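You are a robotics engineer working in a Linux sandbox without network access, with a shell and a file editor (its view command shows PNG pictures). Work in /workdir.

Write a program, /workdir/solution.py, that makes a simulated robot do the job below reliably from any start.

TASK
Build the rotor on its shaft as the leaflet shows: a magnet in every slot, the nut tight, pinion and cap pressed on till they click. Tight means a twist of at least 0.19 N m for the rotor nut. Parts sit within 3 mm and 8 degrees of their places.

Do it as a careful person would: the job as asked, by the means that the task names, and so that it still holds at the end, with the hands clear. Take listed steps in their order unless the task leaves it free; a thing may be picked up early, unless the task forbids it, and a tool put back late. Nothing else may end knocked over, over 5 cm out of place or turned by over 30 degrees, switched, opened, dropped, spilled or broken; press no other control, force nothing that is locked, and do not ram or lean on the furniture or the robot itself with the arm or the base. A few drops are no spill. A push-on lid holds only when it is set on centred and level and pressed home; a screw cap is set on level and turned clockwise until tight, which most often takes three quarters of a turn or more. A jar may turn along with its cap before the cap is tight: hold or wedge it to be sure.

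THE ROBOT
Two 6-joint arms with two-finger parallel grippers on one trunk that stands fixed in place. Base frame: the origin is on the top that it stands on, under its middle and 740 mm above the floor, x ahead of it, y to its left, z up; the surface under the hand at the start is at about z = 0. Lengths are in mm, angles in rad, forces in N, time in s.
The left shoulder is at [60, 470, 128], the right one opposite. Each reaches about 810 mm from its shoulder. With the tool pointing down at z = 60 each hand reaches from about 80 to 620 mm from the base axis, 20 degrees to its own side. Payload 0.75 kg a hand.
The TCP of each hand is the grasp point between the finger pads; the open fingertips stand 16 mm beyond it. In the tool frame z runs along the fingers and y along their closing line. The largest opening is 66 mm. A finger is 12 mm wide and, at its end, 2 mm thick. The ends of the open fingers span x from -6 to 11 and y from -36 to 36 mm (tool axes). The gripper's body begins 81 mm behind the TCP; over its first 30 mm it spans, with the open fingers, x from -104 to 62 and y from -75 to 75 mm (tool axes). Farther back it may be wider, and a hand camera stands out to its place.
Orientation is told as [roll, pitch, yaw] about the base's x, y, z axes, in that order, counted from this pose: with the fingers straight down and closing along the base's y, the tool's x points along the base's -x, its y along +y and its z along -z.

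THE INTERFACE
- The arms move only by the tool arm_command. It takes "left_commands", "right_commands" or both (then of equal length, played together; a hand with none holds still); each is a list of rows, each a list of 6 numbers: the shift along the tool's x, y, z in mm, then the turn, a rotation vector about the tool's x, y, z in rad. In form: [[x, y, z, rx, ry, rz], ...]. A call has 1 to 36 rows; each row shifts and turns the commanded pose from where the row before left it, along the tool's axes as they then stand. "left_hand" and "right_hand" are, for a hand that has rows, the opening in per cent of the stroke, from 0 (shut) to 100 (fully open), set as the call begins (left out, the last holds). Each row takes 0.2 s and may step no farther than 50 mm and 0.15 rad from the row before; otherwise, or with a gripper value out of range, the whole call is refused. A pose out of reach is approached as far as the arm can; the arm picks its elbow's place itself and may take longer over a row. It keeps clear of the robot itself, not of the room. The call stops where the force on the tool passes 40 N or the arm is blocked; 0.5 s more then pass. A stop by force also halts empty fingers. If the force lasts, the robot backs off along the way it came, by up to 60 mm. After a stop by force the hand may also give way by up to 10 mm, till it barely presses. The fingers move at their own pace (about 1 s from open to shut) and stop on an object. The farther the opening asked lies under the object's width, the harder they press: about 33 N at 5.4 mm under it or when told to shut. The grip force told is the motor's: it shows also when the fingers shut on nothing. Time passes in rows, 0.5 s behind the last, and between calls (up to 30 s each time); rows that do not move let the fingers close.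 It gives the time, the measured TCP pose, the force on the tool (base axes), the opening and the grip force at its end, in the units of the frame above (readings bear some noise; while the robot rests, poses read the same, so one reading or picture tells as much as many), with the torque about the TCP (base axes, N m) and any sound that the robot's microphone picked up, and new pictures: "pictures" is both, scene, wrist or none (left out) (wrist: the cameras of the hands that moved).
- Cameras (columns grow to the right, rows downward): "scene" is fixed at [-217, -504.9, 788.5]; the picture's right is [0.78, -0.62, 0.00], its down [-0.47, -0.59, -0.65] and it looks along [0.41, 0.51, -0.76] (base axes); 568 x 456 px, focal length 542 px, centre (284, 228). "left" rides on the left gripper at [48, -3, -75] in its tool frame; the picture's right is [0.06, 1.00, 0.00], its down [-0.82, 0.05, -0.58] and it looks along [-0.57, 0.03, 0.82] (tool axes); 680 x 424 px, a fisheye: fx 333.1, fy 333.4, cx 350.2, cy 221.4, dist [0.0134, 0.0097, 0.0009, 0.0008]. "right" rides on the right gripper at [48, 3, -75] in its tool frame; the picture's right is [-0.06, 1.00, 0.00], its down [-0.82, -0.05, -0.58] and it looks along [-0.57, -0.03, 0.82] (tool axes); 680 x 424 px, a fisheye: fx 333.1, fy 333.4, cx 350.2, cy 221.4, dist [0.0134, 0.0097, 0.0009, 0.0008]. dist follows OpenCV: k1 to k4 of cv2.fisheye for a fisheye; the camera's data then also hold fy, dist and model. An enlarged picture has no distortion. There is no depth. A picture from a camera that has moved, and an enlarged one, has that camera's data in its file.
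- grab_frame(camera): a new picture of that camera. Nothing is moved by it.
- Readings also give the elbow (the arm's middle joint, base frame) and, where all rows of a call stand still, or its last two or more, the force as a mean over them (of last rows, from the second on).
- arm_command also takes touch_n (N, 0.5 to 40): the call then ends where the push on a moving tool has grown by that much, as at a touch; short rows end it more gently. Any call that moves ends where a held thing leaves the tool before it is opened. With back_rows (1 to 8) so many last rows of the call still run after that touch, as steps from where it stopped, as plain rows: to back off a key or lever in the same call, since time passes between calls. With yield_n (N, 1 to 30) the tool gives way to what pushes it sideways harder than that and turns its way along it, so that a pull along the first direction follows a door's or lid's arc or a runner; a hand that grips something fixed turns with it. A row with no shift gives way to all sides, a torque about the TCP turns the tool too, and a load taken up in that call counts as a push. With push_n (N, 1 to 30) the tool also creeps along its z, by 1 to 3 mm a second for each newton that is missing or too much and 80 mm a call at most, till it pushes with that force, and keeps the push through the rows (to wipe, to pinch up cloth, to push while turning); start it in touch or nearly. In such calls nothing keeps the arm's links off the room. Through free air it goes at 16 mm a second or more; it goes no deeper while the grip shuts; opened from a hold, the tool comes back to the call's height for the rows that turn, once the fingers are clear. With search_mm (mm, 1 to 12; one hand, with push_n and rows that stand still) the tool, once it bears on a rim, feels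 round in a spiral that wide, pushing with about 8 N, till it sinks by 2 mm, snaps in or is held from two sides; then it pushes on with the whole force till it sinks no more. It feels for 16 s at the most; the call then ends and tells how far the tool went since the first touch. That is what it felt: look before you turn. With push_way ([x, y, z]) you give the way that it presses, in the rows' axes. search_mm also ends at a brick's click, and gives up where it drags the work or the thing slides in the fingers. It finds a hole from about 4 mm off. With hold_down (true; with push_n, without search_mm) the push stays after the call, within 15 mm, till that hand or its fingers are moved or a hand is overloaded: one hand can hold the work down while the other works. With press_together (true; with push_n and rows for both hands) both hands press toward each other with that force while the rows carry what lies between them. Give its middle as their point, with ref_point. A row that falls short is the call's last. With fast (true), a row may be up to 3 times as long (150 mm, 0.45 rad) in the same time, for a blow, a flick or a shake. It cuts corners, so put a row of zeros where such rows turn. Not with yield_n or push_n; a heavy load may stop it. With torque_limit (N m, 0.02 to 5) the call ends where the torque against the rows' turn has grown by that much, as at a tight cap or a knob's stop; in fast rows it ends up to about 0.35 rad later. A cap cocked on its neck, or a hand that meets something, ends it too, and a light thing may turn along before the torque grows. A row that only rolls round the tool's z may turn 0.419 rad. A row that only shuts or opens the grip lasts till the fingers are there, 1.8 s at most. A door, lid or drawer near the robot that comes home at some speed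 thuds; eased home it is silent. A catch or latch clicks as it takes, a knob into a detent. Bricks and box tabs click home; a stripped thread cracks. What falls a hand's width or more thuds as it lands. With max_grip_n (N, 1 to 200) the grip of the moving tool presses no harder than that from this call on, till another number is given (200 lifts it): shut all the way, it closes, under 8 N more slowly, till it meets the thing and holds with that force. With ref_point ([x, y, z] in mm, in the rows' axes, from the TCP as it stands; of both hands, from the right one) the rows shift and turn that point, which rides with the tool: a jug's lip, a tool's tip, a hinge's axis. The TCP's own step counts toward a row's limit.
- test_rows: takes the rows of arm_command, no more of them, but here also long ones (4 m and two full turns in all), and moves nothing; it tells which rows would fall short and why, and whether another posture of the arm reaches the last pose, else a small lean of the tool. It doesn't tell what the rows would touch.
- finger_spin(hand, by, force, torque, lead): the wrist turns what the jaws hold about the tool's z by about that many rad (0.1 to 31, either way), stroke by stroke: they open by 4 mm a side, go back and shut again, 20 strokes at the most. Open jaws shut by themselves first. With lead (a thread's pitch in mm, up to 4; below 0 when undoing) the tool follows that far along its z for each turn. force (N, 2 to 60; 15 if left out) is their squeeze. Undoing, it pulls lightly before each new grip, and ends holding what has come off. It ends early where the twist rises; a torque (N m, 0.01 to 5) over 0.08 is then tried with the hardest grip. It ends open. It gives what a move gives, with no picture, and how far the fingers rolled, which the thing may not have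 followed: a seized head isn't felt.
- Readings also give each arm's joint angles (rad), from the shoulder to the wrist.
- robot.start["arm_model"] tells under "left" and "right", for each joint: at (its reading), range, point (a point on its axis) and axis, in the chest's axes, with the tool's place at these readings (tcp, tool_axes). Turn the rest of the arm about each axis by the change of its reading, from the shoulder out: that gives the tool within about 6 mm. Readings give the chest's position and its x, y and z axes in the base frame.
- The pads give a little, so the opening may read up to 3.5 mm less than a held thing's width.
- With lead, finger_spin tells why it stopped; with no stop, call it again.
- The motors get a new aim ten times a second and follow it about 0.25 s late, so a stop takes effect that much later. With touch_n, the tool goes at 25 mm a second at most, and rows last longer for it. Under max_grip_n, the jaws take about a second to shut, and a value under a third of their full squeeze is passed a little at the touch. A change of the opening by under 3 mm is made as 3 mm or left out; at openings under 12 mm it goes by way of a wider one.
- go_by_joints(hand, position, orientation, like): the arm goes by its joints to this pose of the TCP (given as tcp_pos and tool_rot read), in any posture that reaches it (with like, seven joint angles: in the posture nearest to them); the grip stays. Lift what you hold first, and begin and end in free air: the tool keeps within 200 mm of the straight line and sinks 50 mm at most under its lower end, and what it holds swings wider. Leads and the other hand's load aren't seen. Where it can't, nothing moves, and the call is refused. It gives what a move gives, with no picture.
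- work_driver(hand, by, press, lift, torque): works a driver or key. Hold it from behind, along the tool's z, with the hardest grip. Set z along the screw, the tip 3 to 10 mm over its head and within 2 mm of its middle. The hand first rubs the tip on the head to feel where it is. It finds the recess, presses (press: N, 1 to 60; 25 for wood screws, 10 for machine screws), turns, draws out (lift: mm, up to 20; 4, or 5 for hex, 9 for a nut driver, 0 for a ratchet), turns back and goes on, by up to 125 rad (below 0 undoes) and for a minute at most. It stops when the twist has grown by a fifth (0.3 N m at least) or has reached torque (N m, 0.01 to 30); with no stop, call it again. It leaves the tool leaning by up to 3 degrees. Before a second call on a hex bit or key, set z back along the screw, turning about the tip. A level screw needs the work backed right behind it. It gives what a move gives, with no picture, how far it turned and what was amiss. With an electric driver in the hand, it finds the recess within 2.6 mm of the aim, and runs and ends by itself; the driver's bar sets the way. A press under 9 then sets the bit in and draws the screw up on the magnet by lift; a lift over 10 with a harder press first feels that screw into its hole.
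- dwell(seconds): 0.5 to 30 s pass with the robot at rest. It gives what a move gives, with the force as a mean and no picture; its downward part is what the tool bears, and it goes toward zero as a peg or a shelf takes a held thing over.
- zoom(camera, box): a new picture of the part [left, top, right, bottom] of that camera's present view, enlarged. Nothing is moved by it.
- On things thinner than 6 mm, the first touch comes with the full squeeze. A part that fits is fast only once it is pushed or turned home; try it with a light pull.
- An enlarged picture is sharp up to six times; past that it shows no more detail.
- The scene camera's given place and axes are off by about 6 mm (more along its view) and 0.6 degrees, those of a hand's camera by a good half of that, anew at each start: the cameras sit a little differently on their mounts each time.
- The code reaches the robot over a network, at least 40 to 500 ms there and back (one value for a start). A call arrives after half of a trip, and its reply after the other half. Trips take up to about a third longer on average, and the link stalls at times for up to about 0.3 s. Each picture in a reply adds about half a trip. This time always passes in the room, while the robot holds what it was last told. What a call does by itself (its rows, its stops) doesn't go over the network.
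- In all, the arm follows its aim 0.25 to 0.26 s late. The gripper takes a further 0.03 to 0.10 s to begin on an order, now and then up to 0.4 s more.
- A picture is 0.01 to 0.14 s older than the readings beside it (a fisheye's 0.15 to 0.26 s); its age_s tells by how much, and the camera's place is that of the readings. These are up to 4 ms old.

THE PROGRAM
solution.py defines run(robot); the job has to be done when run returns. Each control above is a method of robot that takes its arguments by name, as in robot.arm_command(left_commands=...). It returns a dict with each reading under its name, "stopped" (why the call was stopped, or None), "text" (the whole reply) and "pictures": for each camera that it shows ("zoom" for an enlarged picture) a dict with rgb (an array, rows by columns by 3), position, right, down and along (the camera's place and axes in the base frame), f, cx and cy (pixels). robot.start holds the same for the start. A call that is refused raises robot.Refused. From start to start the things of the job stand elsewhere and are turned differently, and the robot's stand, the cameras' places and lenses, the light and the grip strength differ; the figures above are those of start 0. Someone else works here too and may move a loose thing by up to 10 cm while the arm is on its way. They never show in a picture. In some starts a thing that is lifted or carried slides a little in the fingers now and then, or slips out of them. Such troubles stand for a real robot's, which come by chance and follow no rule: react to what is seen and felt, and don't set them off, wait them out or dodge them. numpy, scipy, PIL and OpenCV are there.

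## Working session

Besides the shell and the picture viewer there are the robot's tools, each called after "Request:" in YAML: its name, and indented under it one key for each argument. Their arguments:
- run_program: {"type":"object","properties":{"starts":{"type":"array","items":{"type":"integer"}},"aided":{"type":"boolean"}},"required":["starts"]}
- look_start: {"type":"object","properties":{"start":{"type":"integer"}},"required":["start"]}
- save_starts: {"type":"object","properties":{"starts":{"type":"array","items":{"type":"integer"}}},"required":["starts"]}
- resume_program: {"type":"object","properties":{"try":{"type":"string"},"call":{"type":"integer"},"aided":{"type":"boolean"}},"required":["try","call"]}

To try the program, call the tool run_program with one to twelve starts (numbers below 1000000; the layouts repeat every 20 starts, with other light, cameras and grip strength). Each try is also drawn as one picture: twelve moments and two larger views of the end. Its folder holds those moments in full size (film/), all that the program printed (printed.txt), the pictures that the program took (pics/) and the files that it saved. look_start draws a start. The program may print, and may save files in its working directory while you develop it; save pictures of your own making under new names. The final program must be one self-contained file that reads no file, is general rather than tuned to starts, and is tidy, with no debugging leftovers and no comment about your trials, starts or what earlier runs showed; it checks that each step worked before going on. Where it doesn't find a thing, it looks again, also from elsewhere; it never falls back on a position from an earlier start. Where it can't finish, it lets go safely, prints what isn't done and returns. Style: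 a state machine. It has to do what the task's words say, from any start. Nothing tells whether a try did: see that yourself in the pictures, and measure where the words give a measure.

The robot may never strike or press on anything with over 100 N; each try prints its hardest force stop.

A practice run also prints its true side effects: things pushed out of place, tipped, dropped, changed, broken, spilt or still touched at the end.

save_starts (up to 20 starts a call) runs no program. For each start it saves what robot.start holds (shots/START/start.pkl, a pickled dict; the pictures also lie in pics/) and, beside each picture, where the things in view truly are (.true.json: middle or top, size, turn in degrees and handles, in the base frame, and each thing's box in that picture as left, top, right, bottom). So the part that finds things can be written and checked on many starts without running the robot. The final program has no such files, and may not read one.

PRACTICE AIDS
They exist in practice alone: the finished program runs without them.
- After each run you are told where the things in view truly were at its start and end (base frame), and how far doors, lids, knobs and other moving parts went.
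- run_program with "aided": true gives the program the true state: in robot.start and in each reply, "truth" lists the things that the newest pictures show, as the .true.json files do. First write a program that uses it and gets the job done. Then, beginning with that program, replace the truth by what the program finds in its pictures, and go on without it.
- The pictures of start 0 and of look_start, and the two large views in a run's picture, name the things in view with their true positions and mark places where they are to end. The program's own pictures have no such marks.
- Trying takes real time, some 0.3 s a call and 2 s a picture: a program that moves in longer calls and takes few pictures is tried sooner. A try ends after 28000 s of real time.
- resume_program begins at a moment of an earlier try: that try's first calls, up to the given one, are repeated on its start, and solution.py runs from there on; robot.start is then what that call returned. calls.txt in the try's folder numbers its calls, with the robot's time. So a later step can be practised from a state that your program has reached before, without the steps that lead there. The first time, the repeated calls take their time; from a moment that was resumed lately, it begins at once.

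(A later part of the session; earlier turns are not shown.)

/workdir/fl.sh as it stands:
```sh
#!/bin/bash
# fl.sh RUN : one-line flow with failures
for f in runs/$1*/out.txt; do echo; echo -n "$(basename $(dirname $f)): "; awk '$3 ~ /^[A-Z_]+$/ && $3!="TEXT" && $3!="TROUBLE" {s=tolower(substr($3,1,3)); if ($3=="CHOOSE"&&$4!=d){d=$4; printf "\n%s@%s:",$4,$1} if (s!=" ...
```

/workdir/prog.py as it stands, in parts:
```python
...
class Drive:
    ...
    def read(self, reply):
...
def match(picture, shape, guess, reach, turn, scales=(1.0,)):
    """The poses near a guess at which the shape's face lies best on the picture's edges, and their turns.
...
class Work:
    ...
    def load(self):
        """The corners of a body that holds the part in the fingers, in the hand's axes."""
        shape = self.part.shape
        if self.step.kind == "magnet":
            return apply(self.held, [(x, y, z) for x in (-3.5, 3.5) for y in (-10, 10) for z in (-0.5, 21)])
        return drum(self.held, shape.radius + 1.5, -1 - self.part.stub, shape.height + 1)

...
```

```bash
cd /workdir && cat src/g_hand.py src/b_arm.py
```

```text
# ---------------------------------------------------------------- an arm that is told true poses

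# The hand's body as boxes in its own axes: x from, x to, half width, height of the underside.
BODY = [(-62, -30, 25, 84), (-48, 40, 75, 86), (40, 60, 45, 100), (60, 115, 35, 104), (-45, 45, 45, 190)]
EXACT = [0.03] * 3 + [3e-4] * 3
SCALES = (0.92, 0.96, 1.0, 1.04, 1.08)
FINE_SCALES = (0.96, 0.98, 1.0, 1.02, 1.04)


def clearance(hand, opening, posts):
    """The least distance of a hand from upright posts (x, y, radius, top)."""
    fingers = [(-8.4 - 0.2 * top, 1.7 + 0.3 * top, opening / 2 + 1.6 + 0.45 * top, foot)
               for foot, top in ((0, 8), (8, 20), (20, 45), (45, 70))]
    low, high, half, under = np.array(fingers + BODY, float).T[..., None]
    x, y = ((posts[:, :2] - hand[:2, 3]) @ rot([0, 0, yaw_of(hand)])[:2, :2]).T
    pitch = between(upright(0, 0, 0, yaw_of(hand)), hand)[4]
    x = x / np.cos(pitch) - under * np.tan(pitch)
    beside = np.hypot(np.maximum(np.maximum(low - x, x - high), 0), np.maximum(np.abs(y) - half, 0)) - posts[:, 2]
    under = under * np.cos(pitch) - np.clip(x + np.sign(pitch) * posts[:, 2], low, high) * np.sin(pitch)
    return np.maximum(beside, hand[2, 3] + under - posts[:, 3]).min()


def drum(pose, radius, foot, top):
    """The corners of an upright cylinder."""
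    return apply(pose, np.vstack([arc(radius, z, count=24)[:, :3] for z in (foot, top)]))


class Arm(Eye):
    """Moves the hand to true poses, and looks."""

    def __init__(self, robot, side):
        super().__init__(robot, side)
        self.sign = 1 if side == "left" else -1
        self.shoulder = self.chain.points[0, :2]
        self.wide = Picture(robot.start["pictures"][side])
        self.hub = np.array([200.0, 150.0 * self.sign])
        self.parking = upright(230, 380 * self.sign, 264, -self.sign * np.pi / 2)

    def posture(self, pose):
        joints = self.chain.posture(pose) - self.offsets
        joints[ROLL] = wrap(joints[ROLL])
        if self.chain.room(joints) < 0:
            raise Trouble("a pose is out of reach")
        return joints

    def facing(self, x, y, z, roll=0.0):
        """The upright pose at a place in which the wrist has about this roll."""
        dx, dy = np.array([x, y]) - self.shoulder
        return upright(x, y, z, np.arctan2(dy, dx) + roll * np.sign(self.chain.axes[ROLL, 2]))

    def comfort(self, poses, opening, posts):
        """How much room the hand and the joints have in the tightest of these poses, up to 25."""
        try:
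            rooms = [150 * self.chain.room(self.posture(pose)) for pose in poses]
        except Trouble:
            return -np.inf
        return min(25, *rooms, *(clearance(pose, opening, posts) for pose in poses))

    def reaches(self, x, y, z):
        """Whether the upright hand gets to a place with the elbow still bent."""
        try:
            return self.chain.room(self.posture(self.facing(x, y, z))) > 0.07
        except Trouble:
            return False

    def route(self, poses, step):
        path = [self.joints]
        for pose in poses:
            path += self.chain.line(path[-1], self.posture(pose), step)
        return path[1:]

    def move(self, path, **options):
        if not self.follow(path, **options):
            raise Trouble("the %s arm was stopped" % self.side)

    def go(self, *poses, step=30, **options):
        self.move(self.route(poses, step), **options)

    def travel(self, goal, height, posts, **options):
        """Go to a pose at a safe height: straight, or by way of the hub where the hand can turn freely."""
        now = self.hand()
        first, last = (raised(pose, max(height - pose[2, 3], 0)) for pose in (now, goal))
        level = max(height, min(first[2, 3], last[2, 3]))
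        turn = [self.facing(*self.hub, level, joints[ROLL]) for joints in (self.joints, self.posture(goal))]
        ways = []
        for middle in ([], turn):
            with suppress(Trouble):
                path = self.route(([first] if first[2, 3] > now[2, 3] + 2 else []) + middle + [last], 30)
                rooms = [clearance(self.hand(joints), self.width, posts) for joints in path]
                ways.append((min(min(rooms) - min(rooms[0], rooms[-1], 25), -2), path))
        if not ways:
            raise Trouble("there is no way to a pose")
        path = best(ways)
        down = self.chain.line(path[-1], self.posture(goal), 20) if last[2, 3] > goal[2, 3] else []
        self.move(path + down, **options)

    def park(self, height, posts):
        self.travel(self.parking, height, posts)

    def set_fingers(self, opening, **options):
        self.command([[0] * 6], opening, **options)

    def unfingered(self, picture):
        for body in finger_bodies(self.width):
            picture.cover(apply(inv(self.mount), body))
        return picture

    def look(self, points, fingers_too=False):
        """An enlarged picture that holds these points of the bench, as far as they are in view."""
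        size = np.array(self.wide.rgb.shape[1::-1])
        pixels = np.clip(self.wide.project(apply(inv(self.camera()), points)), 0, size)
        side = int(np.clip(np.ptp(pixels, axis=0).max(), 114, size[1]))
        corner = np.clip((pixels.min(0) + pixels.max(0) - side) / 2, 0, size - side).astype(int)
        reply = self.robot.zoom(camera=self.side, box=[*corner.tolist(), *(corner + side).tolist()])
        picture = self.develop(reply["pictures"]["zoom"])
        return picture if fingers_too else self.unfingered(picture)

    def glance(self):
        """The camera's whole view."""
        picture = self.unfingered(self.develop(self.robot.grab_frame(camera=self.side)["pictures"][self.side]))
        cv2.circle(picture.clear, tuple(picture.centre.astype(int).tolist()), 480, 0, 220)
        return picture

    def find_fingertips(self):
        shape = fingers(self.width)
        picture = self.look(apply(self.hand(), shape.edges[:, :3] * [2, 1.25, 1]), fingers_too=True)
        return self.measure(picture, shape, HELD, np.eye(4), [0.05] * 3 + [1e-3] * 3, 9, 0, SCALES) is not None


# ---------------------------------------------------------------- arms

JOINTS = [0, 1, 3, 4, 5, 6]
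WAIST, SHOULDER, ELBOW, FOREARM, WRIST, ROLL = range(6)
DOWN = np.diag([-1.0, 1.0, -1.0])
# A hand's pose is that of its fingertips' middle, with z up the fingers and the camera toward -x.
TIPS = frame((0, 0, 16), DOWN)
SOFTNESS = np.array([23, 3.8, 4.4, 97, 27, 0]) * 1e-6  # rad for each N mm


class Chain:
    """An arm's kinematics by its joint readings."""

    def __init__(self, start, side):
        model = start["arm_model"][side]
        chest = frame(start["chest position"], np.transpose(start["chest axes"]))
        self.rest = np.array(model["at"])[JOINTS]
        self.limits = np.array(model["range"])[JOINTS]
        self.points = apply(chest, model["point"])[JOINTS]
        axes = np.array(model["axis"])[JOINTS] @ chest[:3, :3].T
        self.axes = axes / np.linalg.norm(axes, axis=1, keepdims=True)
        self.hand = chest @ frame(model["tcp"], rot(rotvec(np.transpose(model["tool_axes"])))) @ TIPS

    def motion(self, joints):
        """The hand's pose and its Jacobian in base axes."""
        turn, shift, axes, points = np.eye(3), np.zeros(3), [], []
        for axis, point, angle in zip(self.axes, self.points, joints - self.rest):
            axes.append(turn @ axis)
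            points.append(turn @ point + shift)
            turn = turn @ rot(axis * angle)
            shift = points[-1] - turn @ point
        pose = frame(shift, turn) @ self.hand
        return pose, np.hstack([np.cross(axes, pose[:3, 3] - points), axes]).T

    def pose(self, joints):
        return self.motion(joints)[0]

    def solve(self, goal, joints):
        """The joint angles for a pose, found from a posture near it."""
        joints = np.array(joints, float)
        for _ in range(40):
            pose, jacobian = self.motion(joints)
            error = np.r_[goal[:3, 3] - pose[:3, 3], rotvec(goal[:3, :3] @ pose[:3, :3].T)]
            step = np.linalg.lstsq(jacobian, error, rcond=1e-9)[0]
            size = np.abs(step).max()
            joints += step * 0.4 / max(size, 0.4)
            if size < 1e-4:
                return joints
        raise Trouble("a pose is out of reach")

    def posture(self, goal):
        """The elbow-up joint angles for a hand that points roughly down."""
        reach = goal[:2, 3] - self.points[0, :2]
        now = self.hand[:2, 3] - self.points[0, :2]
        swing = wrap(np.arctan2(reach[1], reach[0]) - np.arctan2(now[1], now[0]))
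        roll = wrap(yaw_of(goal) - yaw_of(self.hand) - swing)
        seed = self.rest + [swing * self.axes[0, 2], 0, 0, 0, 0, roll * self.axes[5, 2]]
        joints = self.solve(goal, seed)
        joints[ROLL] = wrap(joints[ROLL])
        return joints

    def room(self, joints):
        """How far the joints are from their nearest end, and the elbow from being too straight."""
        return min((joints - self.limits[:, 0]).min(), (self.limits[:, 1] - joints).min(), (joints[ELBOW] - 0.2) / 2)

    def line(self, start, goal, step):
        """Joint angles that lead the hand straight from one posture to another, easing in and out."""
        a, b = self.pose(start)[:3, 3], self.pose(goal)[:3, 3]
        count = int(max(norm(b - a) / step, np.abs((goal - start) * [1, 1, 1, 1, 1, 0.7]).max() / 0.1) * 1.3) + 1
        path = []
        for t in np.arange(1, count + 1) / count:
            t -= 0.4 * np.sin(2 * np.pi * t) / (2 * np.pi)
            joints = start + t * (goal - start)
            path.append(self.solve(frame(a + t * (b - a), self.pose(joints)[:3, :3]), joints))
        return path


class Drive:
    """Moves an arm to joint readings, making up for the sag and the friction of its joints."""

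    def __init__(self, robot, side):
        self.robot, self.side = robot, side
        self.chain = Chain(robot.start, side)
        self.offsets, self.more_sag, self.more_play = np.zeros((3, 6))
        self.weight, self.clicks = 0.0, 0
        self.order = None
        self.read(robot.start)

    def read(self, reply):
        side = self.side
        turn = Rotation.from_euler("xyz", reply[side + "_tool_rot"]).as_matrix() @ DOWN
        seed = np.array(reply[side + "_joint angles"])[JOINTS]
        self.joints = self.chain.solve(frame(reply[side + "_tcp_pos"], turn) @ TIPS, seed)
        self.width = reply[side + "_width"]
        self.torque = reply[side + "_ft_torque"][2]
        self.text = reply["text"]
        self.clicks += len(re.findall(r"heard:.*(?:snap|click)", self.text))
        return reply

    def aim(self, joints, way=0, push=0.0):
        """The command that brings the joints to these readings, moving that way (0: hold) and pushing down."""
        pose, jacobian = self.chain.motion(joints + self.offsets)
        lever = norm(pose[:2, 3] - self.chain.points[0, :2])
        sag = np.array([0, 0.05 * lever - 2, 7, 0, 0, 0]) / 1000 + (push - self.weight) * jacobian[2] * SOFTNESS
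        play = np.array([2.6, 0.022 * lever + 7, 7, 2.8, 4.5, 2.8]) / 1000
        return joints - sag - self.more_sag + way * (play + self.more_play)

    def anchor(self):
        """Command the posture that the arm has: that takes any load off it and makes the command known."""
        pose = self.chain.pose(self.aim(self.joints)) @ inv(TIPS)
        position = np.round(pose[:3, 3], 1)
        angles = np.round(Rotation.from_matrix(pose[:3, :3] @ DOWN).as_euler("xyz"), 3)
        self.order = frame(position, Rotation.from_euler("xyz", angles).as_matrix() @ DOWN)
        with suppress(self.robot.Refused):
            self.read(self.robot.go_by_joints(hand=self.side, position=position.tolist(), orientation=angles.tolist(),
                                              like=np.insert(self.joints, 2, 0).tolist()))

    def command(self, rows, opening=None, **options):
        """Run rows. Tells whether they all ran."""
        if opening is not None:
            options[self.side + "_hand"] = float(np.clip(opening / 0.66, 0, 100))
        reply = self.read(self.robot.arm_command(**{self.side + "_commands": rows}, **options))
        done = not reply["stopped"] and "as far as the arm can" not in reply["text"]
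        if not done or "push_n" in options:
            self.order = None
        return done

    def send(self, orders, **options):
        """Command a list of joint angles, one for each row."""
        if self.order is None:
            self.anchor()
        rows = []
        for joints in orders:
            pose = self.chain.pose(joints) @ inv(TIPS)
            step = between(self.order, pose)
            for left in range(int(max(norm(step[:3]) / 48, norm(step[3:]) / 0.145)) + 1, 0, -1):
                row = between(self.order, pose) / left
                rows.append([*np.round(row[:3], 1).tolist(), *np.round(row[3:], 4).tolist()])
                self.order = self.order @ nudge(rows[-1])
        return all(self.command(part.tolist(), **options) for part in np.array_split(rows, -(-len(rows) // 36)))

    def follow(self, path, free=True, **options):
        """Run through joint readings and rest at the last, with no load on the joints' friction."""
        orders, way = [], np.zeros(6)
        for before, joints in zip([self.joints, *path], path):
            was = way
            way = np.where(np.abs(joints - before) > 1e-4, np.sign(joints - before), way)
            if way[SHOULDER] != was[SHOULDER] or not orders:
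                orders.append(self.aim(before, way))
            orders.append(self.aim(joints, way))
        done = self.send(orders + orders[-1:] + [self.aim(path[-1])] * 2, **options)
        if done and free:
            miss = np.clip(self.joints - path[-1], -0.01, 0.01) * [0, 1, 1, 0, 0.5, 0]
            self.more_sag += 0.2 * miss * (way != 0)
            self.more_play = np.clip(self.more_play - 0.12 * way * miss, -0.004, 0.008)
        return done

    def settle(self, goal, tolerance, height=1.5):
        """Correct the joints, group by group, till the hand is within tolerance sideways and height up or down."""
        jacobian = self.chain.motion(goal)[1]
        sideways = jacobian - np.outer(jacobian[:, SHOULDER], jacobian[2] / jacobian[2, SHOULDER])
        sideways *= np.array([1, 1, 0, 20, 20, 20])[:, None]
        urge = np.zeros(6)
        for attempt in range(7):
            before, wanted, ease = self.joints, self.joints.copy(), 1 + attempt / 6
            for group in ([WAIST, FOREARM], [ELBOW, WRIST], [ROLL]):
                if norm(sideways[:, group] @ (goal - before)[group]) > tolerance * ease:
                    wanted[group] = goal[group]
            rise = jacobian[2] @ (goal - wanted)
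            if abs(rise) > height * ease:
                wanted = self.dipped(wanted, -rise)
            error = wanted - before
            urge *= urge * error > 0
            if not error.any() or not self.follow([wanted + urge]):
                return
            urge += (np.abs(self.joints - before) < 0.4 * np.abs(error)) * np.clip(error, -0.0015, 0.0015)

    def wound(self):
        """How far the wrist is rolled clockwise from its middle."""
        return -self.joints[ROLL] * np.sign(self.chain.axes[ROLL, 2])

    def twist(self, angle, pace=0.41, **options):
        """Roll the wrist clockwise, by at most pace in a row. Tells whether it went all the way."""
        if self.order is None:
            self.anchor()
        count = int(np.ceil(abs(angle) / pace))
        rows = [[0, 0, 0, 0, 0, round(angle / count, 4)]] * count if count else []
        for row in rows:
            self.order = self.order @ nudge(row)
        return all(self.command(rows[i:i + 36], **options) for i in range(0, count, 36))

    def press(self, path, force):
        """Go down through joint readings with a push straight down, which rises at the start and falls at the end."""
        way = np.sign(self.dipped(path[0], 1) - path[0])
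        shares = [(path[0], 0), (path[0], 0.35), (path[0], 0.7), *((joints, 1) for joints in path + path[-1:] * 3)]
        orders = [self.aim(joints, way, share * force) for joints, share in shares]
        self.send(orders + [(orders[-1] + self.aim(path[-1])) / 2] + [self.aim(path[-1])] * 2)
        self.anchor()

    def dipped(self, joints, depth):
        """The posture in which the shoulder alone has taken the hand this much lower."""
        return joints - np.eye(6)[SHOULDER] * depth / self.chain.motion(joints)[1][2, SHOULDER]
```

```bash
cd /workdir && cat fl2.sh && ls runs | tail -14 && grep -n -i "fallen\|fetch\|TROUBLE" runs/052_start133/out.txt | cut -c1-220 | tail -40
```

```text
#!/bin/bash
# fl2.sh RUN : very compact flow
./fl.sh $1 | sed -E 's/\[F[0-9]+ q[0-9.]+\]/!/g; s/!+/!/g; s/(fin! ){3,}/fin!* /g; s/[0-9]+@[0-9]+: fin pic car (ent |car )*low ins!?( pre ins)*;//g; s/<the (right|left) arm was stopped>/<stop>/g; s/(scr )+/scr /g' | cut -c1-${W:-900}
051_start122
051_start123
052_start124
052_start125
052_start126
052_start127
052_start128
052_start129
052_start130
052_start131
052_start132
052_start133
052_start134
052_start135
41:  76  174.5 TROUBLE the left arm was stopped
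110: 167  362.7 TROUBLE the right arm was stopped
145: 217  481.7 TROUBLE the magnet is not on its seat
349: 447  927.8 FETCH 14 magnet
370: 453  949.9 TROUBLE the fingers missed the fallen magnet
374: 465  974.4 FETCH 14 magnet
378: 473  985.7 FETCH 14 magnet
380: 473  985.7 FETCH 14 magnet
383: 479 1001.9 TROUBLE the fingers missed the fallen magnet
387: 490 1020.5 FETCH 14 magnet
418: 500 1049.5 FETCH 14 magnet
449: 511 1086.2 FETCH 14 magnet
452: 517 1100.5 TROUBLE the fingers missed the fallen magnet
456: 527 1115.9 FETCH 14 magnet
459: 533 1131.7 TROUBLE the fingers missed the fallen magnet
463: 545 1156.0 FETCH 14 magnet
465: 546 1157.8 FETCH 14 magnet
494: 549 1178.8 FETCH 14 magnet
497: 549 1178.8 TROUBLE no magnet is to be found
```

```bash
cd /workdir && sed -n '335,385p' runs/052_start133/out.txt | cut -c1-230; ls runs/052_start133/m | tail -30 | head -5; cat show.py
```

```text
 429  896.6   see 163 r fixture r28 q0.97 v0.52 s0 hand[ 0.1  0.1 -0.3 -0.5 -0.7 -0.1] own[ 0.  -0.   0.   0.1  0.  -0.8]
 433  902.1   see 164 r hand r10 q0.93 v1.00 s0 hand[-0.  0.  0. -0. -0.  0.] own[-0.   0.   0.   0.  -0.2 -0.2]
 433  902.1   see 165 r fixture r28 q0.97 v0.52 s0 hand[ 0.  -0.   0.1 -0.1  0.1 -0.2] own[-0.  -0.  -0.  -0.1 -0.   0.6]
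 434  905.1   = miss [0.57 0.17]
 434  905.1   = sunk 7.729
 434  905.1 LOWER 13 magnet
 436  907.9   = short 9.301
 436  907.9 INSPECT 13 magnet
 438  909.8   see 166 r fixture r28 q0.97 v0.56 s2 hand[ 0.2 -0.4  0.1  0.4 -0.3  2.8] own[ -0.1  -0.1  -0.    0.1  -0.1 -12.2]
 438  909.8   see 167 r fixture r10 q0.96 v1.00 s3 hand[ 0.1 -0.1 -0.   0.2 -0.1  2. ] own[-0.2 -0.3 -0.1  8.1 -3.4  1.9]
 438  909.8   = check [ 0.35 -0.15 -0.07  0.    0.01  0.  ]
 438  909.8 CHOOSE 14 magnet
 438  909.8 SURVEY 14 magnet
 447  927.8 CHOOSE 14 magnet
 447  927.8 FETCH 14 magnet
 449  931.9   see 168 r bench r13 q0.61 v1.00 s0 FAIL
 449  931.9   see 169 r bench r10 q0.56 v1.00 s1 FAIL
 449  931.9   see 170 r bench r10 q0.53 v1.00 s0 FAIL
 449  931.9   see 171 r bench r13 q0.60 v1.00 s1 FAIL
 449  931.9   see 172 r bench r10 q0.50 v1.00 s1 FAIL
 449  931.9   see 173 r bench r10 q0.57 v1.00 s2 FAIL
 449  931.9   see 174 r bench r13 q0.59 v1.00 s2 FAIL
 449  931.9   see 175 r bench r10 q0.61 v1.00 s4 FAIL
 449  931.9   see 176 r bench r10 q0.57 v1.00 s1 FAIL
 449  931.9   see 177 r bench r13 q0.50 v1.00 s3 FAIL
 449  931.9   see 178 r bench r10 q0.47 v1.00 s4 FAIL
 449  931.9   see 179 r bench r10 q0.44 v1.00 s4 FAIL
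 449  931.9   see 180 r bench r13 q0.71 v1.00 s2 FAIL
 449  931.9   see 181 r bench r10 q0.57 v1.00 s2 FAIL
 449  931.9   see 182 r bench r10 q0.56 v1.00 s2 FAIL
 449  931.9   see 183 r bench r13 q0.62 v1.00 s0 FAIL
 449  931.9   see 184 r bench r10 q0.57 v1.00 s3 FAIL
 449  931.9   see 185 r bench r10 q0.53 v1.00 s3 FAIL
 449  931.9   see 186 r bench r13 q0.97 v1.00 s0 hand[0. 0. 0. 0. 0. 0.] own[   1.8    0.1    1.4 -257.2 -140.2  736.5]
 451  945.1   see 187 r bench r13 q0.86 v1.00 s1 hand[ 0.  0.  0.  0. -0.  0.] own[  1.    0.4  -0.3  55.4 -27.3   5.5]
 453  949.9 TROUBLE the fingers missed the fallen magnet
 453  949.9 RECOVER 14 magnet
 455  951.9 SURVEY 14 magnet
 464  969.0 CHOOSE 14 magnet
 465  974.4 FETCH 14 magnet
 465  974.4 CHOOSE 14 magnet
 465  974.4 SURVEY 14 magnet
 473  985.7 CHOOSE 14 magnet
 473  985.7 FETCH 14 magnet
 473  985.7 CHOOSE 14 magnet
 473  985.7 FETCH 14 magnet
 475  989.6   see 188 r bench r13 q0.93 v1.00 s1 hand[ 0.  0.  0. -0. -0.  0.] own[ -0.6   0.6  -5.5 -12.   33.1 792.2]
 477  997.1   see 189 r bench r13 q1.00 v1.00 s1 hand[ 0.  0.  0.  0. -0. -0.] own[ -1.1   1.9  -1.1  35.7 -18.1   1.2]
 479 1001.9 TROUBLE the fingers missed the fallen magnet
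 479 1001.9 RECOVER 14 magnet
 481 1003.9 SURVEY 14 magnet
0548_267.jpg
0548_267.pkl
0548_268.jpg
0548_268.pkl
0548_269.jpg
# show.py RUNGLOB cols size n n n ... -> /tmp/a.png (measure overlays by number)
import sys,glob,cv2,numpy as np
from off0 import save
ims=[]
for run in sorted(glob.glob('/workdir/runs/'+sys.argv[1]+'*')):
  for n in sys.argv[4:]:
    for f in sorted(glob.glob(run+'/m/'+('map*' if n=='map' else '*_%03d'%int(n))+'.jpg')):
        im=cv2.imread(f)[...,::-1]; s=int(sys.argv[3]); ims.append(cv2.resize(im,(s,s*im.shape[0]//im.shape[1]),interpolation=cv2.INTER_AREA))
save(ims,'/tmp/a.png',int(sys.argv[2]))
```

```bash
cd /workdir && python3 show.py 052_start133 4 380 186 187 188 189 && ls runs/052_start133/ runs/052_start133/pics | head -20
```

```text
runs/052_start133/:
calls.txt
ck
film
film.png
log.pkl
m
out.txt
pics
printed.txt
solution.py

runs/052_start133/pics:
000_left.json
000_left.png
000_right.json
000_right.png
000_scene.json
000_scene.png
007_zoom.json
```

View /tmp/a.png

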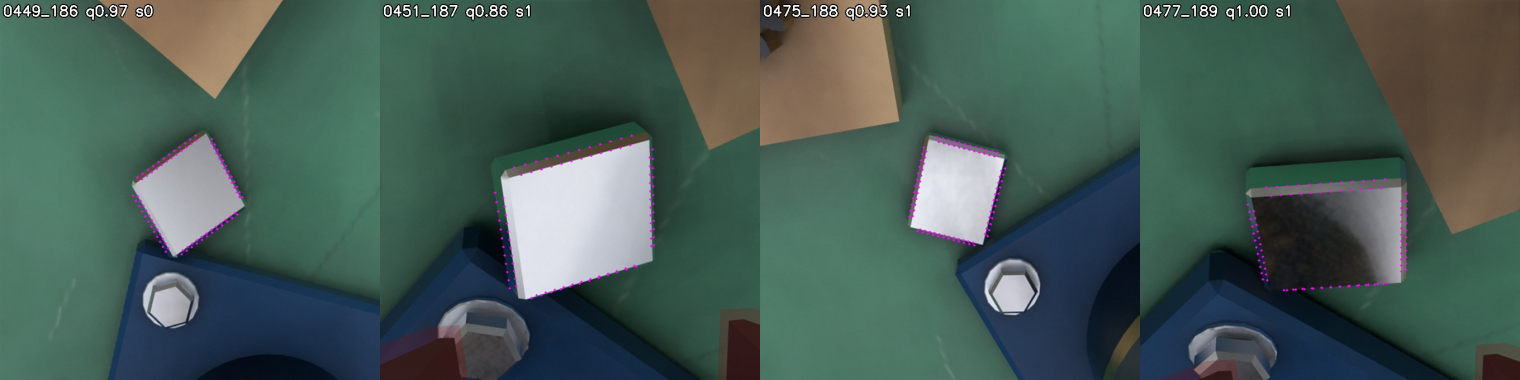

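```bash
cd /workdir && python3 - <<'E'
import pickle,numpy as np
L=pickle.load(open('runs/052_start133/log.pkl','rb'))
print(type(L),len(L),type(L[451]))
def sh(i):
    e=L[i]
    print(i,str(e)[:700])
sh(452)
E
sed -n '452,456p;477,480p;515,518p;531,534p' runs/052_start133/calls.txt | cut -c1-200
```

```text
<class 'list'> 865 <class 'tuple'>
452 (292, 'follow', {'side': 'right', 'start': array([1.25356055, 0.2795839 , 1.55198401, 0.0498758 , 1.28645996,
       1.77407299]), 'path': [array([1.25356055, 0.2795839 , 1.55323712, 0.0498758 , 1.29053017,
       1.77407299])], 'end': array([1.25342777, 0.27916763, 1.55386235, 0.0497878 , 1.29432055,
       1.77188821]), 'sag': array([ 0.        ,  0.00295343, -0.00169605,  0.        , -0.00044332,
        0.        ]), 'play': array([ 0.        ,  0.00184906,  0.00083674,  0.        , -0.00107106,
        0.        ]), 'weight': 0, 'free': True}, {})
452 948.8 s arm_command
453 949.9 s arm_command
454 950.8 s go_by_joints
455 951.9 s arm_command
456 957.2 s arm_command
477 997.3 s zoom
478 1000.8 s arm_command
479 1001.9 s arm_command
480 1002.8 s go_by_joints
515 1095.9 s zoom
516 1099.4 s arm_command
517 1100.5 s arm_command
518 1101.4 s go_by_joints
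531 1127.1 s zoom
532 1130.6 s arm_command
533 1131.7 s arm_command
534 1132.7 s go_by_joints
```

```bash
cd /workdir && python3 - <<'E'
import pickle,numpy as np
np.set_printoptions(precision=2,suppress=True,linewidth=200)
L=pickle.load(open('runs/052_start133/log.pkl','rb'))
for e in L:
    if e[0] in (451,452,453,477,478,479,516,517,532,533) and e[1]!='follow':
        r=e[3] if len(e)>3 else None
        print(e[0],e[1],{k:(v if k!='text' else v[:150]) for k,v in r.items() if k in('right_tcp_pos','right_tool_rot','right_width','right_wrist_force','stopped')} if isinstance(r,dict) else r)
E
```

```text
451 zoom {'stopped': None}
452 arm_command {'stopped': None, 'right_tcp_pos': [238.0, -118.9, 26.8], 'right_tool_rot': [0.026, -0.277, 2.342], 'right_wrist_force': [1.0, 1.1, -2.6], 'right_width': 27.7}
453 arm_command {'stopped': None, 'right_tcp_pos': [238.0, -118.5, 27.1], 'right_tool_rot': [0.026, -0.277, 2.342], 'right_wrist_force': [-0.9, -2.0, -2.7], 'right_width': 13.2}
477 zoom {'stopped': None}
478 arm_command {'stopped': None, 'right_tcp_pos': [239.6, -113.9, 32.6], 'right_tool_rot': [0.005, -0.55, 2.339], 'right_wrist_force': [3.4, 1.7, 15.9], 'right_width': 28.4}
479 arm_command {'stopped': None, 'right_tcp_pos': [238.4, -113.8, 32.8], 'right_tool_rot': [0.005, -0.55, 2.342], 'right_wrist_force': [-2.1, -2.4, 13.4], 'right_width': 14.2}
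516 arm_command {'stopped': None, 'right_tcp_pos': [235.0, -116.5, 26.2], 'right_tool_rot': [0.014, -0.281, 2.358], 'right_wrist_force': [-0.1, -3.5, 12.3], 'right_width': 26.7}
517 arm_command {'stopped': None, 'right_tcp_pos': [235.5, -116.0, 26.0], 'right_tool_rot': [0.009, -0.279, 2.36], 'right_wrist_force': [1.8, 1.4, 3.6], 'right_width': 12.5}
532 arm_command {'stopped': None, 'right_tcp_pos': [239.8, -115.0, 32.4], 'right_tool_rot': [0.0, -0.543, 2.346], 'right_wrist_force': [-0.3, -2.6, 13.4], 'right_width': 28.1}
533 arm_command {'stopped': None, 'right_tcp_pos': [238.5, -115.2, 33.0], 'right_tool_rot': [0.003, -0.543, 2.349], 'right_wrist_force': [-4.1, -5.8, 12.7], 'right_width': 13.9}
```

```bash
cd /workdir && W=1000 ./fl2.sh 052 | grep -A1 -E "start(128|131|132|135)" | cut -c1-1100 | head -20
```

```text
052_start128:  pre fin pic car inj <stop> rec sur fin pic car ent low ins;5@171: fin pic car inj <stop> rec sur fin pic car ent low ins!;8@252: fin pic car ent low <the core does not pass the key> rec car! ent car ent car ent low ins;14@412: sur fet421! rig rig! fin pic car ent low ins;15@467: fin! sur fin pic car ent low ins;16@499: fin pic car inj <stop> rec sur fin pic car ent low scr tig ins;20@704: fin;
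052_start129:  pre fin pic <the fingers missed the ring> rec sur fin pic car inj <stop> rec sur fin pic car ent low ins;2@115: fin pic car inj <stop> rec ins! swe ins! <the magnet is not on its seat> rec sur fin pic car ent low ins;14@407: sur fet416 rig rig! fin pic car ent low ins;16@488: fin pic car! ent low scr tig ins;18@619: fin pic car inj <stop> rec sur fin pic car ent low ins pre ins;20@697: fin;
--
052_start131:  pre fin! sur fin pic car inj <stop> rec sur fin pic car ent low ins;1@96: fin pic <the fingers met something beside the core> rec sur fin pic car ent low ins;14@369: fin pic car inj <stop> rec sur fet391! rig rig! fin pic car ent low ins;15@436: fin pic car ent low <the ring does not pass the key> rec car! ent car! <the seat of the ring does not show> rec car! <the seat of the ring does not show> rec put <stop> rec car! ent car! ent car! ent low <the ring does not pass the key> rec car ent low ins;16@596: fin pic car ent low scr tig ins;17@669: fin pic car inj <stop> rec sur sur sur sur sur sur sur fin sur sur <no pinion is to be found> giv fin;
052_start132:  pre fin pic car ent low ins;1@72: fin pic car inj <stop> rec ins! <the core is not on its seat> rec sur fin pic car ent low ins;8@240: fin pic car ent! low <the core does not pass the key> rec car! ent! car ent! car ent! car ent! car ent! car ent! car ent! low ins;10@373: fin pic car inj <stop> rec sur fin pic car ent low ins;14@469: sur sur fet487! fet489! fet492! rig rig! fin pic car ent low ins;16@556: fin pic car! ent low scr tig ins;18@677: fin pic car inj <stop> rec sur fin pic car ent low ins pre ins pre ins;20@773: fin;
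052_start133:  pre fin pic car ent low ins;1@67: fin pic car inj <stop> rec sur fin pic car ent low ins;4@157: fin pic car inj <stop> rec ins! swe ins! <the magnet is not on its seat> rec sur fin pic car ent low ins;14@438: sur fet447! <the fingers missed the fallen magnet> rec sur fet465 sur fet473 fet473 <the fingers missed the fallen magnet> rec sur fet490! sur fet500! sur fet511 <the fingers missed the fallen magnet> rec sur fet527 <the fingers missed the fallen magnet> rec sur fet545 fet546! fet549 sur <no magnet is to be found> giv fin;
--
052_start135:  pre fin pic car ent low ins;8@216: fin pic car inj <stop> rec sur fin pic car ent! car ent! car ent! car ent! car ent! car ent! car ent! car ent! car! <the seat of the core does not show> rec car ent! car ent! car ent! car ent! car ent! car! ent! car! ent! car! ent! car! ent! car! ent! car! ent! car! <the seat of the core does not show> rec put fin pic car ent! car ent! car ent! car ent! car ent! car ent! car ent! low ins;9@694: fin pic car inj <stop> rec sur fin pic car ent low ins;14@818: sur fet827! rig fet844 rig rig! fin pic car ent low ins;15@890: fin pic car! ent low ins;16@916: fin sur fin fet926! fin fet928 rig fin pic car inj <stop> rec sur sur sur sur sur sur sur sur <no nut is to be found> giv fin;
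```

```bash
cd /workdir && for r in 128 132; do echo == $r; awk '/CHOOSE 8 core/{p=1} /CHOOSE 9/{p=0} p' runs/052_start$r/out.txt | cut -c1-150 | head -42; done
```

```text
== 128
 252  481.4 CHOOSE 8 core
 253  489.5 FIND 8 core
 255  493.8   see 084 l bench r28 q1.00 v1.00 s0 hand[-0.6 -0.2 -0.7  0.1  2.5 -1.6] own[    1.3     1.5     0.     -1.1    -0.1 -2832.7]
 255  493.8 PICK 8 core
 260  503.1   see 085 l hand r28 q0.92 v0.90 s17 hand[-0.   0.   0.  -0.   0.1 -0. ] own[-2.1  0.  -0.   0.3 -1.3  0.3]
 260  503.1 CARRY 8 core
 262  509.0   see 086 l hand r28 q0.84 v0.89 s0 hand[-0.  0.  0. -0.  0. -0.] own[-0.  -0.   0.  -0.1  1.6  0.2]
 262  509.0   see 087 l fixture r59 q1.00 v0.68 s1 hand[-1.3  1.3  1.6  3.8 -2.2  1.1] own[-0. -0. -0.  0.  0.  0.]
 262  509.0 ENTER 8 core
 265  513.2   see 088 l hand r28 q0.87 v0.89 s4 hand[ 0.  -0.  -0.   0.  -0.   0.1] own[-0.  -0.  -2.3 -0.2 -0.9 83.4]
 265  513.2   see 089 l fixture r59 q0.94 v0.58 s0 hand[ 0.3 -0.  -0.3 -0.6 -0.2 -0.7] own[-0. -0.  0.  0. -0.  0.]
 266  515.8   = miss [0.46 0.44]
 266  515.8   = sunk 5.466
 266  515.8 LOWER 8 core
 276  534.2 TROUBLE the core does not pass the key
 276  534.2 RECOVER 8 core
 278  537.4 CARRY 8 core
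 280  539.4   see 090 l hand r28 q0.40 v0.90 s5 FAIL
 280  539.4   see 091 l hand r28 q0.89 v0.89 s2 hand[-0.  0.  0.  0.  0.  0.] own[-1.1  0.   0.5  0.9 80.5 31.7]
 280  539.4   see 092 l fixture r59 q0.98 v0.67 s2 hand[0.1 0.2 0.2 0.1 1.  0.3] own[-0.  -0.  -0.   0.1 -0.  -0. ]
 280  539.4 ENTER 8 core
 285  546.9   see 093 l hand r28 q0.91 v0.89 s0 hand[-0.  0. -0.  0.  0.  0.] own[-0.  -0.   0.   0.3  0.3 -0. ]
 285  546.9   see 094 l fixture r59 q0.96 v0.59 s1 hand[ 0.4 -0.1 -0.5 -1.2 -0.4 -0. ] own[-0. -0.  0.  0. -0. -0.]
 287  548.7   see 095 l hand r28 q0.92 v0.89 s0 hand[-0. -0. -0. -0. -0. -0.] own[ 0.   0.  -0.  -0.1  0.   0.1]
 287  548.7   see 096 l fixture r59 q0.95 v0.59 s0 hand[-0.   0.  -0.  -0.2  0.3  0.1] own[ 0. -0.  0.  0. -0. -0.]
 289  553.0   = miss [0.39 0.08]
 289  553.0   = sunk 0.488
 289  553.0 CARRY 8 core
 291  555.4   see 097 l hand r28 q0.89 v0.89 s0 hand[-0.  0.  0. -0.  0. -0.] own[-0.  -0.  -0.  -0.3  1.6  0.1]
 291  555.4   see 098 l fixture r59 q0.85 v0.61 s1 hand[-0.4 -0.1  0.3  0.7  0.3  0. ] own[ 0.  0. -0. -0.  0.  0.]
 291  555.4 ENTER 8 core
 294  559.6   see 099 l hand r28 q0.92 v0.89 s0 hand[-0.  0.  0.  0.  0.  0.] own[-0.   0.   0.   0.2  0.6 -0. ]
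 294  559.6   see 100 l fixture r59 q0.95 v0.59 s0 hand[ 0.1 -0.  -0.1 -0.4  0.  -0.2] own[-0. -0.  0.  0. -0. -0.]
 296  563.9   = miss [0.39 0.24]
 296  563.9   = sunk 0.765
 296  563.9 CARRY 8 core
 298  566.3   see 101 l hand r28 q0.89 v0.88 s37 hand[-0.   0.   0.  -0.1  1.  -0. ] own[-0.2 -0.  -0.2 -1.2 35.8  5.2]
 298  566.3   see 102 l fixture r59 q0.82 v0.61 s0 hand[-0.1  0.1  0.3  0.7  0.1  0.2] own[ 0.  0. -0.  0.  0. -0.]
 298  566.3 ENTER 8 core
 305  576.8   see 103 l hand r28 q0.94 v0.88 s4 hand[-0.  -0.  -0.  -0.1  0.3 -0. ] own[-0.3 -0.   0.3 -0.2 10.2  0.3]
 305  576.8   see 104 l fixture r59 q0.94 v0.56 s0 hand[ 0.2 -0.1 -0.5 -1.1 -0.1  0.2] own[-0. -0.  0.  0. -0. -0.]
 306  579.4   = miss [-0.02 -0.05]
== 132
 240  492.8 CHOOSE 8 core
 241  500.9 FIND 8 core
 243  507.1   see 092 l bench r28 q1.00 v1.00 s1 hand[-0.3  0.7  1.5  3.2  0.3  0.9] own[    4.1    -3.1    -0.     -0.     -0.3 -1666.9]
 243  507.1 PICK 8 core
 247  515.0   see 093 l hand r28 q0.99 v0.90 s0 hand[-0.   0.  -0.  -0.1  0.  -0. ] own[-0.   0.1  0.5 -0.3  1.9  3.5]
 247  515.0 CARRY 8 core
 250  530.1   see 094 l hand r28 q0.88 v0.90 s0 hand[-0. -0. -0.  0. -0. -0.] own[-0.   0.  -0.   0.1  1.4  0.2]
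 250  530.1   see 095 l fixture r59 q0.99 v0.46 s1 hand[ 1.5 -1.6 -1.8 -2.4 -1.7 -0.3] own[ 0. -0. -0. -0. -0. -0.]
 250  530.1 ENTER 8 core
 254  536.4   see 096 l hand r28 q0.94 v0.90 s0 hand[-0.  0.  0.  0.  0.  0.] own[ 0.   0.  -0.   0.1  0.6 -0.1]
 254  536.4   see 097 l fixture r59 q0.00 v0.00 s0 FAIL
 254  536.4   see 098 l fixture r59 q0.00 v0.00 s0 FAIL
 255  539.2   = miss [-0.36 -0.13]
 255  539.2   = sunk 7.123
 255  539.2 LOWER 8 core
 265  558.1 TROUBLE the core does not pass the key
 265  558.1 RECOVER 8 core
 267  561.5 CARRY 8 core
 269  563.8   see 099 l hand r28 q0.30 v0.88 s2 FAIL
 269  563.8   see 100 l hand r28 q0.86 v0.87 s6 hand[ 0. -0.  0. -0. -0. -0.] own[   1.9   -0.     3.5    2.2 -134.6  -15.9]
 269  563.8   see 101 l fixture r59 q0.99 v0.45 s10 hand[-0.4 -0.5 -0.2  3.2 -1.   0.6] own[ 0.  -0.   0.   0.1  0.2  0.1]
 269  563.8 ENTER 8 core
 278  578.3   see 102 l hand r28 q0.88 v0.87 s0 hand[ 0.  0. -0.  0. -0.  0.] own[ 0.   0.  -0.   0.1 -0.6 -0. ]
 278  578.3   see 103 l fixture r59 q0.00 v0.00 s0 FAIL
 278  578.3   see 104 l fixture r59 q0.00 v0.00 s0 FAIL
 280  582.8   = miss [-0.55 -0.46]
 280  582.8   = sunk 0.797
 280  582.8 CARRY 8 core
 282  585.3   see 105 l hand r28 q0.90 v0.87 s1 hand[-0.   0.  -0.   0.  -0.1 -0. ] own[ 0.  -0.   0.1 -0.2 -5.5  0.1]
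 282  585.3   see 106 l fixture r59 q0.93 v0.27 s1 hand[ 0.1  0.5 -0.   2.1 -0.8 -0.5] own[-0. -0. -0. -0.  0.  0.]
 282  585.3 ENTER 8 core
 288  594.8   see 107 l hand r28 q0.87 v0.87 s0 hand[ 0.  -0.  -0.  -0.  -0.1 -0. ] own[ 0.1 -0.   0.  -0.2 -3.4 -0.5]
 288  594.8   see 108 l fixture r59 q0.00 v0.00 s0 FAIL
 288  594.8   see 109 l fixture r59 q0.00 v0.00 s0 FAIL
 290  599.3   = miss [-0.3  -0.35]
 290  599.3   = sunk 0.623
 290  599.3 CARRY 8 core
 292  601.8   see 110 l hand r28 q0.92 v0.87 s1 hand[ 0.  -0.  -0.  -0.  -0.1 -0. ] own[ 0.  -0.   0.1 -0.2 -5.5  0. ]
 292  601.8   see 111 l fixture r59 q0.91 v0.16 s0 hand[ 0.   0.2  0.   0.3 -0.2 -0.4] own[-0.  0. -0. -0. -0.  0.]
 292  601.8 ENTER 8 core
 301  616.3   see 112 l hand r28 q0.88 v0.87 s0 hand[ 0.  -0.  -0.  -0.  -0.1 -0. ] own[ 0.1 -0.  -0.  -0.1 -2.6 -0.5]
 301  616.3   see 113 l fixture r59 q0.00 v0.00 s0 FAIL
```

```bash
cd /workdir && grep -c "does not pass" runs/04[5-9]*/out.txt runs/05*/out.txt | grep -v ":0"; grep -c "does not pass" runs/03[6-9]*/out.txt runs/04[0-4]*/out.txt | grep -v ":0"
```

```text
runs/052_start128/out.txt:1
runs/052_start131/out.txt:2
runs/052_start132/out.txt:1
```

```bash
cd /workdir && cat > /tmp/rd.py <<'E'
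import pickle,numpy as np,sys
np.set_printoptions(precision=3,suppress=True,linewidth=200)
run,side,a,b=sys.argv[1],sys.argv[2],int(sys.argv[3]),int(sys.argv[4])
L=pickle.load(open('runs/%s/log.pkl'%run,'rb'))
for e in L:
    if a<=e[0]<=b and e[1] not in('follow','zoom'):
        r=e[3]
        print(e[0],e[1][:3],r.get(side+'_tcp_pos'),r.get(side+'_tool_rot'),r.get(side+'_wrist_force'),r.get(side+'_ft_torque'),r.get(side+'_width'),r.get('stopped'))
E
python3 /tmp/rd.py 052_start132 left 251 266; echo; python3 /tmp/rd.py 052_start128 left 263 277; echo;  awk '/CHOOSE 15 ring/{p=1} /CHOOSE 16/{p=0} p' runs/052_start131/out.txt | cut -c1-150 | head -22
```

```text
251 arm [199.7, 45.5, 138.3] [-0.021, 0.245, 1.562] [0.2, 0.1, -2.9] [0.22, -0.01, -0.02] 55.8 None
252 arm [199.6, 45.0, 138.7] [-0.019, 0.246, 1.562] [-2.0, 6.3, -6.3] [-0.17, -0.08, 0.03] 55.8 None
253 arm [200.2, 45.4, 138.8] [-0.024, 0.244, 1.56] [-2.2, 5.7, -5.7] [-0.16, -0.14, 0.0] 55.8 None
255 arm [200.5, 43.6, 124.4] [-0.011, 0.216, 1.565] [0.5, -1.3, 0.8] [0.24, -0.02, -0.01] 55.8 None
256 arm [200.8, 42.6, 123.7] [-0.023, 0.258, 1.564] [1.1, -2.0, 9.3] [0.07, 0.01, 0.0] 55.8 None
257 arm [200.6, 44.0, 123.8] [-0.019, 0.241, 1.568] [-1.0, 3.3, -4.8] [-0.36, -0.07, -0.03] 55.8 None
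258 arm [200.9, 42.4, 122.0] [-0.017, 0.253, 1.597] [0.6, 3.4, 8.1] [-0.01, 0.15, -0.1] 55.8 None
259 arm [200.3, 44.1, 122.2] [-0.011, 0.237, 1.604] [-0.6, 3.2, -4.6] [-0.31, -0.21, -0.01] 55.8 None
260 arm [201.0, 42.5, 121.5] [-0.03, 0.253, 1.534] [1.7, -2.4, 8.2] [-0.02, 0.14, 0.11] 55.8 None
261 arm [200.7, 44.2, 121.3] [-0.028, 0.232, 1.522] [0.5, 0.9, -3.4] [-0.02, -0.06, 0.02] 55.8 None
262 arm [200.9, 42.7, 120.0] [-0.004, 0.248, 1.637] [2.2, -2.3, 9.9] [0.29, 0.06, -0.1] 55.8 None
263 arm [200.5, 44.1, 119.9] [0.002, 0.229, 1.646] [2.9, -4.9, -1.3] [0.3, 0.0, -0.04] 55.8 None
264 arm [200.5, 43.3, 116.4] [-0.039, 0.238, 1.482] [1.3, -0.6, 2.4] [-0.18, -0.14, 0.02] 55.8 None
265 arm [199.9, 44.9, 121.2] [-0.036, 0.23, 1.478] [0.1, 0.6, -5.0] [-0.18, -0.04, 0.05] 55.8 None
266 go_ [199.9, 44.8, 121.4] [-0.033, 0.232, 1.48] [-1.7, 3.4, -4.9] [-0.07, -0.15, 0.05] 55.8 None

263 arm [192.1, 35.6, 141.6] [0.016, -0.01, -2.599] [1.5, -7.0, -1.8] [0.02, -0.05, 0.03] 55.5 None
264 arm [191.5, 35.8, 140.9] [0.016, -0.009, -2.602] [1.3, -3.5, -2.8] [0.1, -0.01, -0.03] 55.5 None
266 arm [192.3, 34.6, 132.0] [-0.005, -0.002, -2.601] [0.4, 2.4, -2.7] [-0.17, -0.12, 0.0] 55.5 None
267 arm [192.6, 35.7, 126.3] [0.021, -0.008, -2.679] [-0.6, -0.2, 4.4] [0.12, 0.21, -0.01] 55.5 None
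268 arm [192.4, 35.8, 126.3] [0.003, -0.005, -2.681] [0.0, -0.1, -4.6] [0.06, 0.14, 0.03] 55.5 None
269 arm [192.7, 35.0, 122.3] [0.014, -0.009, -2.644] [-0.4, -1.0, 2.5] [0.06, 0.01, -0.03] 55.5 None
270 arm [192.8, 35.9, 127.0] [0.007, -0.005, -2.644] [-0.2, 4.7, -5.2] [-0.05, -0.08, 0.01] 55.5 None
271 arm [192.5, 34.8, 122.3] [0.007, -0.005, -2.717] [1.9, -2.4, 2.6] [0.14, 0.16, 0.05] 55.5 None
272 arm [192.8, 35.5, 125.7] [0.002, -0.001, -2.719] [0.8, 2.1, -4.5] [-0.22, -0.09, 0.02] 55.2 None
273 arm [192.9, 35.8, 120.4] [0.008, -0.005, -2.613] [3.3, -6.2, 2.5] [-0.03, 0.18, -0.17] 55.2 None
274 arm [192.0, 37.0, 126.9] [0.007, -0.007, -2.604] [-0.1, 3.7, -5.7] [-0.04, -0.01, 0.0] 55.2 None
275 arm [192.8, 36.5, 120.6] [0.009, -0.005, -2.761] [2.3, -4.6, 0.9] [0.35, 0.1, -0.01] 55.2 None
276 arm [192.5, 37.5, 126.8] [0.005, -0.002, -2.759] [-0.5, 3.0, -4.4] [-0.01, 0.01, 0.02] 55.2 None
277 go_ [192.6, 37.5, 127.0] [0.007, -0.002, -2.759] [-0.6, -0.1, -4.2] [0.04, 0.01, -0.02] 55.2 None

 436  893.5 CHOOSE 15 ring
 437  901.3 FIND 15 ring
 439  908.7   see 148 l bench r28 q1.00 v1.00 s0 hand[ 0.7 -0.2 -0.3 -0.5 -2.9  0.9] own[   0.2   -6.3   -0.    -0.6    0.2 2946.6]
 439  908.7 PICK 15 ring
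 444  917.8   see 149 l hand r28 q1.00 v0.88 s21 hand[-0.  0. -0. -0. -0.  0.] own[2.3 0.  0.  0.5 4.8 0.1]
 444  917.8 CARRY 15 ring
 446  921.7   see 150 l hand r28 q0.96 v0.88 s0 hand[-0.  0. -0. -0. -0.  0.] own[-0.   0.  -0.   0.3  1.8  3.6]
 446  921.7   see 151 l fixture r59 q0.89 v0.64 s1 hand[ 1.4 -1.   0.2  1.7 -3.5  0.7] own[-0. -0. -0. -0.  0.  0.]
 446  921.7 ENTER 15 ring
 450  927.8   see 152 l hand r28 q1.00 v0.88 s0 hand[-0.  0.  0.  0.  0.  0.] own[-0.  -0.   0.   0.3  0.5 -0.2]
 450  927.8   see 153 l fixture r59 q1.00 v0.22 s0 hand[ 0.   0.1  0.2  0.2  0.1 -0.4] own[-0.  0. -0. -0. -0.  0.]
 451  930.5   = miss [-0.29 -0.12]
 451  930.5   = sunk 4.796
 451  930.5 LOWER 15 ring
 461  949.8 TROUBLE the ring does not pass the key
 461  949.8 RECOVER 15 ring
 463  953.0 CARRY 15 ring
 465  955.3   see 154 l hand r28 q0.36 v0.87 s12 FAIL
 465  955.3   see 155 l hand r28 q0.54 v0.87 s11 FAIL
 465  955.3   see 156 l hand r28 q0.52 v0.85 s15 FAIL
 465  955.3   see 157 l hand r28 q0.97 v0.87 s34 hand[ 0.   0.   0.  -0.  -0.1 -0. ] own[   1.8   -0.     3.4  -28.3 -434.7   18. ]
 465  955.3   see 158 l fixture r59 q0.90 v0.78 s0 hand[-0.2 -0.1 -0.2  0.1  0.4  0.3] own[ 0. -0.  0. -0. -0.  0.]
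```

```bash
cd /workdir && python3 - <<'E'
import glob,re,collections
tot=collections.defaultdict(collections.Counter)
for f in sorted(glob.glob('runs/0[3-5]*/out.txt')):
    run=f.split('/')[1]
    if int(run[:3])<39: continue
    lines=open(f).read().split('\n')
    st=None
    for l in lines:
        m=re.match(r'\s*(\d+)\s+[\d.]+ ([A-Z_]+) ?(.*)',l)
        if not m: continue
        if st:
            n=int(m[1])-st[0]
            base=3 if st[1] in('15 ring',) else 3
            tot[run[:3]][n]+=1
            if n>3: print(run,st[1],n,m[2])
            st=None
        if m[2]=='LOWER' and ('ring' in m[3].split() or 'core' in m[3]): st=(int(m[1]),m[3])
for k,v in tot.items(): print(k,dict(v))
E
```

```text
039_start72 1 core 5 INSPECT
039_start72 8 core 5 INSPECT
039_start74 15 ring 6 INSPECT
039_start76 8 core 5 INSPECT
039_start78 1 core 5 INSPECT
039_start78 8 core 5 INSPECT
039_start82 8 core 5 INSPECT
039_start82 15 ring 4 INSPECT
043_start76 8 core 5 INSPECT
044_start84 0 ring 5 INSPECT
044_start84 1 core 7 INSPECT
044_start86 1 core 5 INSPECT
044_start86 8 core 5 INSPECT
044_start86 15 ring 4 INSPECT
044_start87 8 core 5 INSPECT
044_start88 0 ring 5 INSPECT
044_start91 1 core 5 INSPECT
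044_start91 8 core 5 INSPECT
044_start92 1 core 7 INSPECT
044_start92 8 core 5 INSPECT
044_start92 15 ring 4 INSPECT
044_start95 1 core 5 INSPECT
045_start102 8 core 5 INSPECT
045_start103 1 core 5 INSPECT
045_start103 8 core 5 INSPECT
045_start104 0 ring 5 INSPECT
045_start104 1 core 5 INSPECT
045_start104 8 core 5 INSPECT
045_start105 0 ring 5 INSPECT
045_start105 8 core 5 INSPECT
045_start106 8 core 5 INSPECT
045_start96 1 core 5 INSPECT
045_start98 8 core 5 INSPECT
045_start98 15 ring 4 INSPECT
051_start112 8 core 5 INSPECT
051_start112 15 ring 4 INSPECT
051_start113 0 ring 5 INSPECT
051_start113 15 ring 6 INSPECT
051_start114 15 ring 4 INSPECT
051_start115 8 core 5 INSPECT
051_start115 15 ring 4 INSPECT
051_start116 0 ring 5 INSPECT
051_start117 1 core 5 INSPECT
051_start117 15 ring 4 INSPECT
051_start118 0 ring 5 INSPECT
051_start118 1 core 5 INSPECT
051_start118 15 ring 4 INSPECT
051_start119 1 core 5 INSPECT
051_start119 15 ring 4 INSPECT
051_start121 8 core 5 INSPECT
051_start123 1 core 5 INSPECT
052_start124 1 core 5 INSPECT
052_start124 8 core 5 INSPECT
052_start125 15 ring 6 INSPECT
052_start126 0 ring 5 INSPECT
052_start126 1 core 5 INSPECT
052_start126 8 core 5 INSPECT
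052_start128 0 ring 5 INSPECT
052_start128 8 core 10 TROUBLE
052_start128 8 core 7 INSPECT
052_start128 15 ring 4 INSPECT
052_start131 15 ring 10 TROUBLE
052_start131 15 ring 10 TROUBLE
052_start132 0 ring 5 INSPECT
052_start132 1 core 5 INSPECT
052_start132 8 core 10 TROUBLE
052_start132 8 core 7 INSPECT
052_start132 15 ring 4 INSPECT
052_start134 1 core 5 INSPECT
052_start134 15 ring 4 INSPECT
052_start135 1 core 5 INSPECT
052_start135 8 core 5 INSPECT
039 {3: 30, 2: 9, 5: 6, 6: 1, 4: 1}
043 {5: 1}
044 {3: 24, 2: 4, 5: 9, 7: 2, 4: 2}
045 {3: 24, 5: 11, 2: 4, 4: 1}
046 {2: 1}
051 {3: 26, 5: 10, 4: 6, 6: 1, 2: 5}
052 {3: 23, 5: 11, 2: 7, 6: 1, 10: 4, 7: 2, 4: 3}
```

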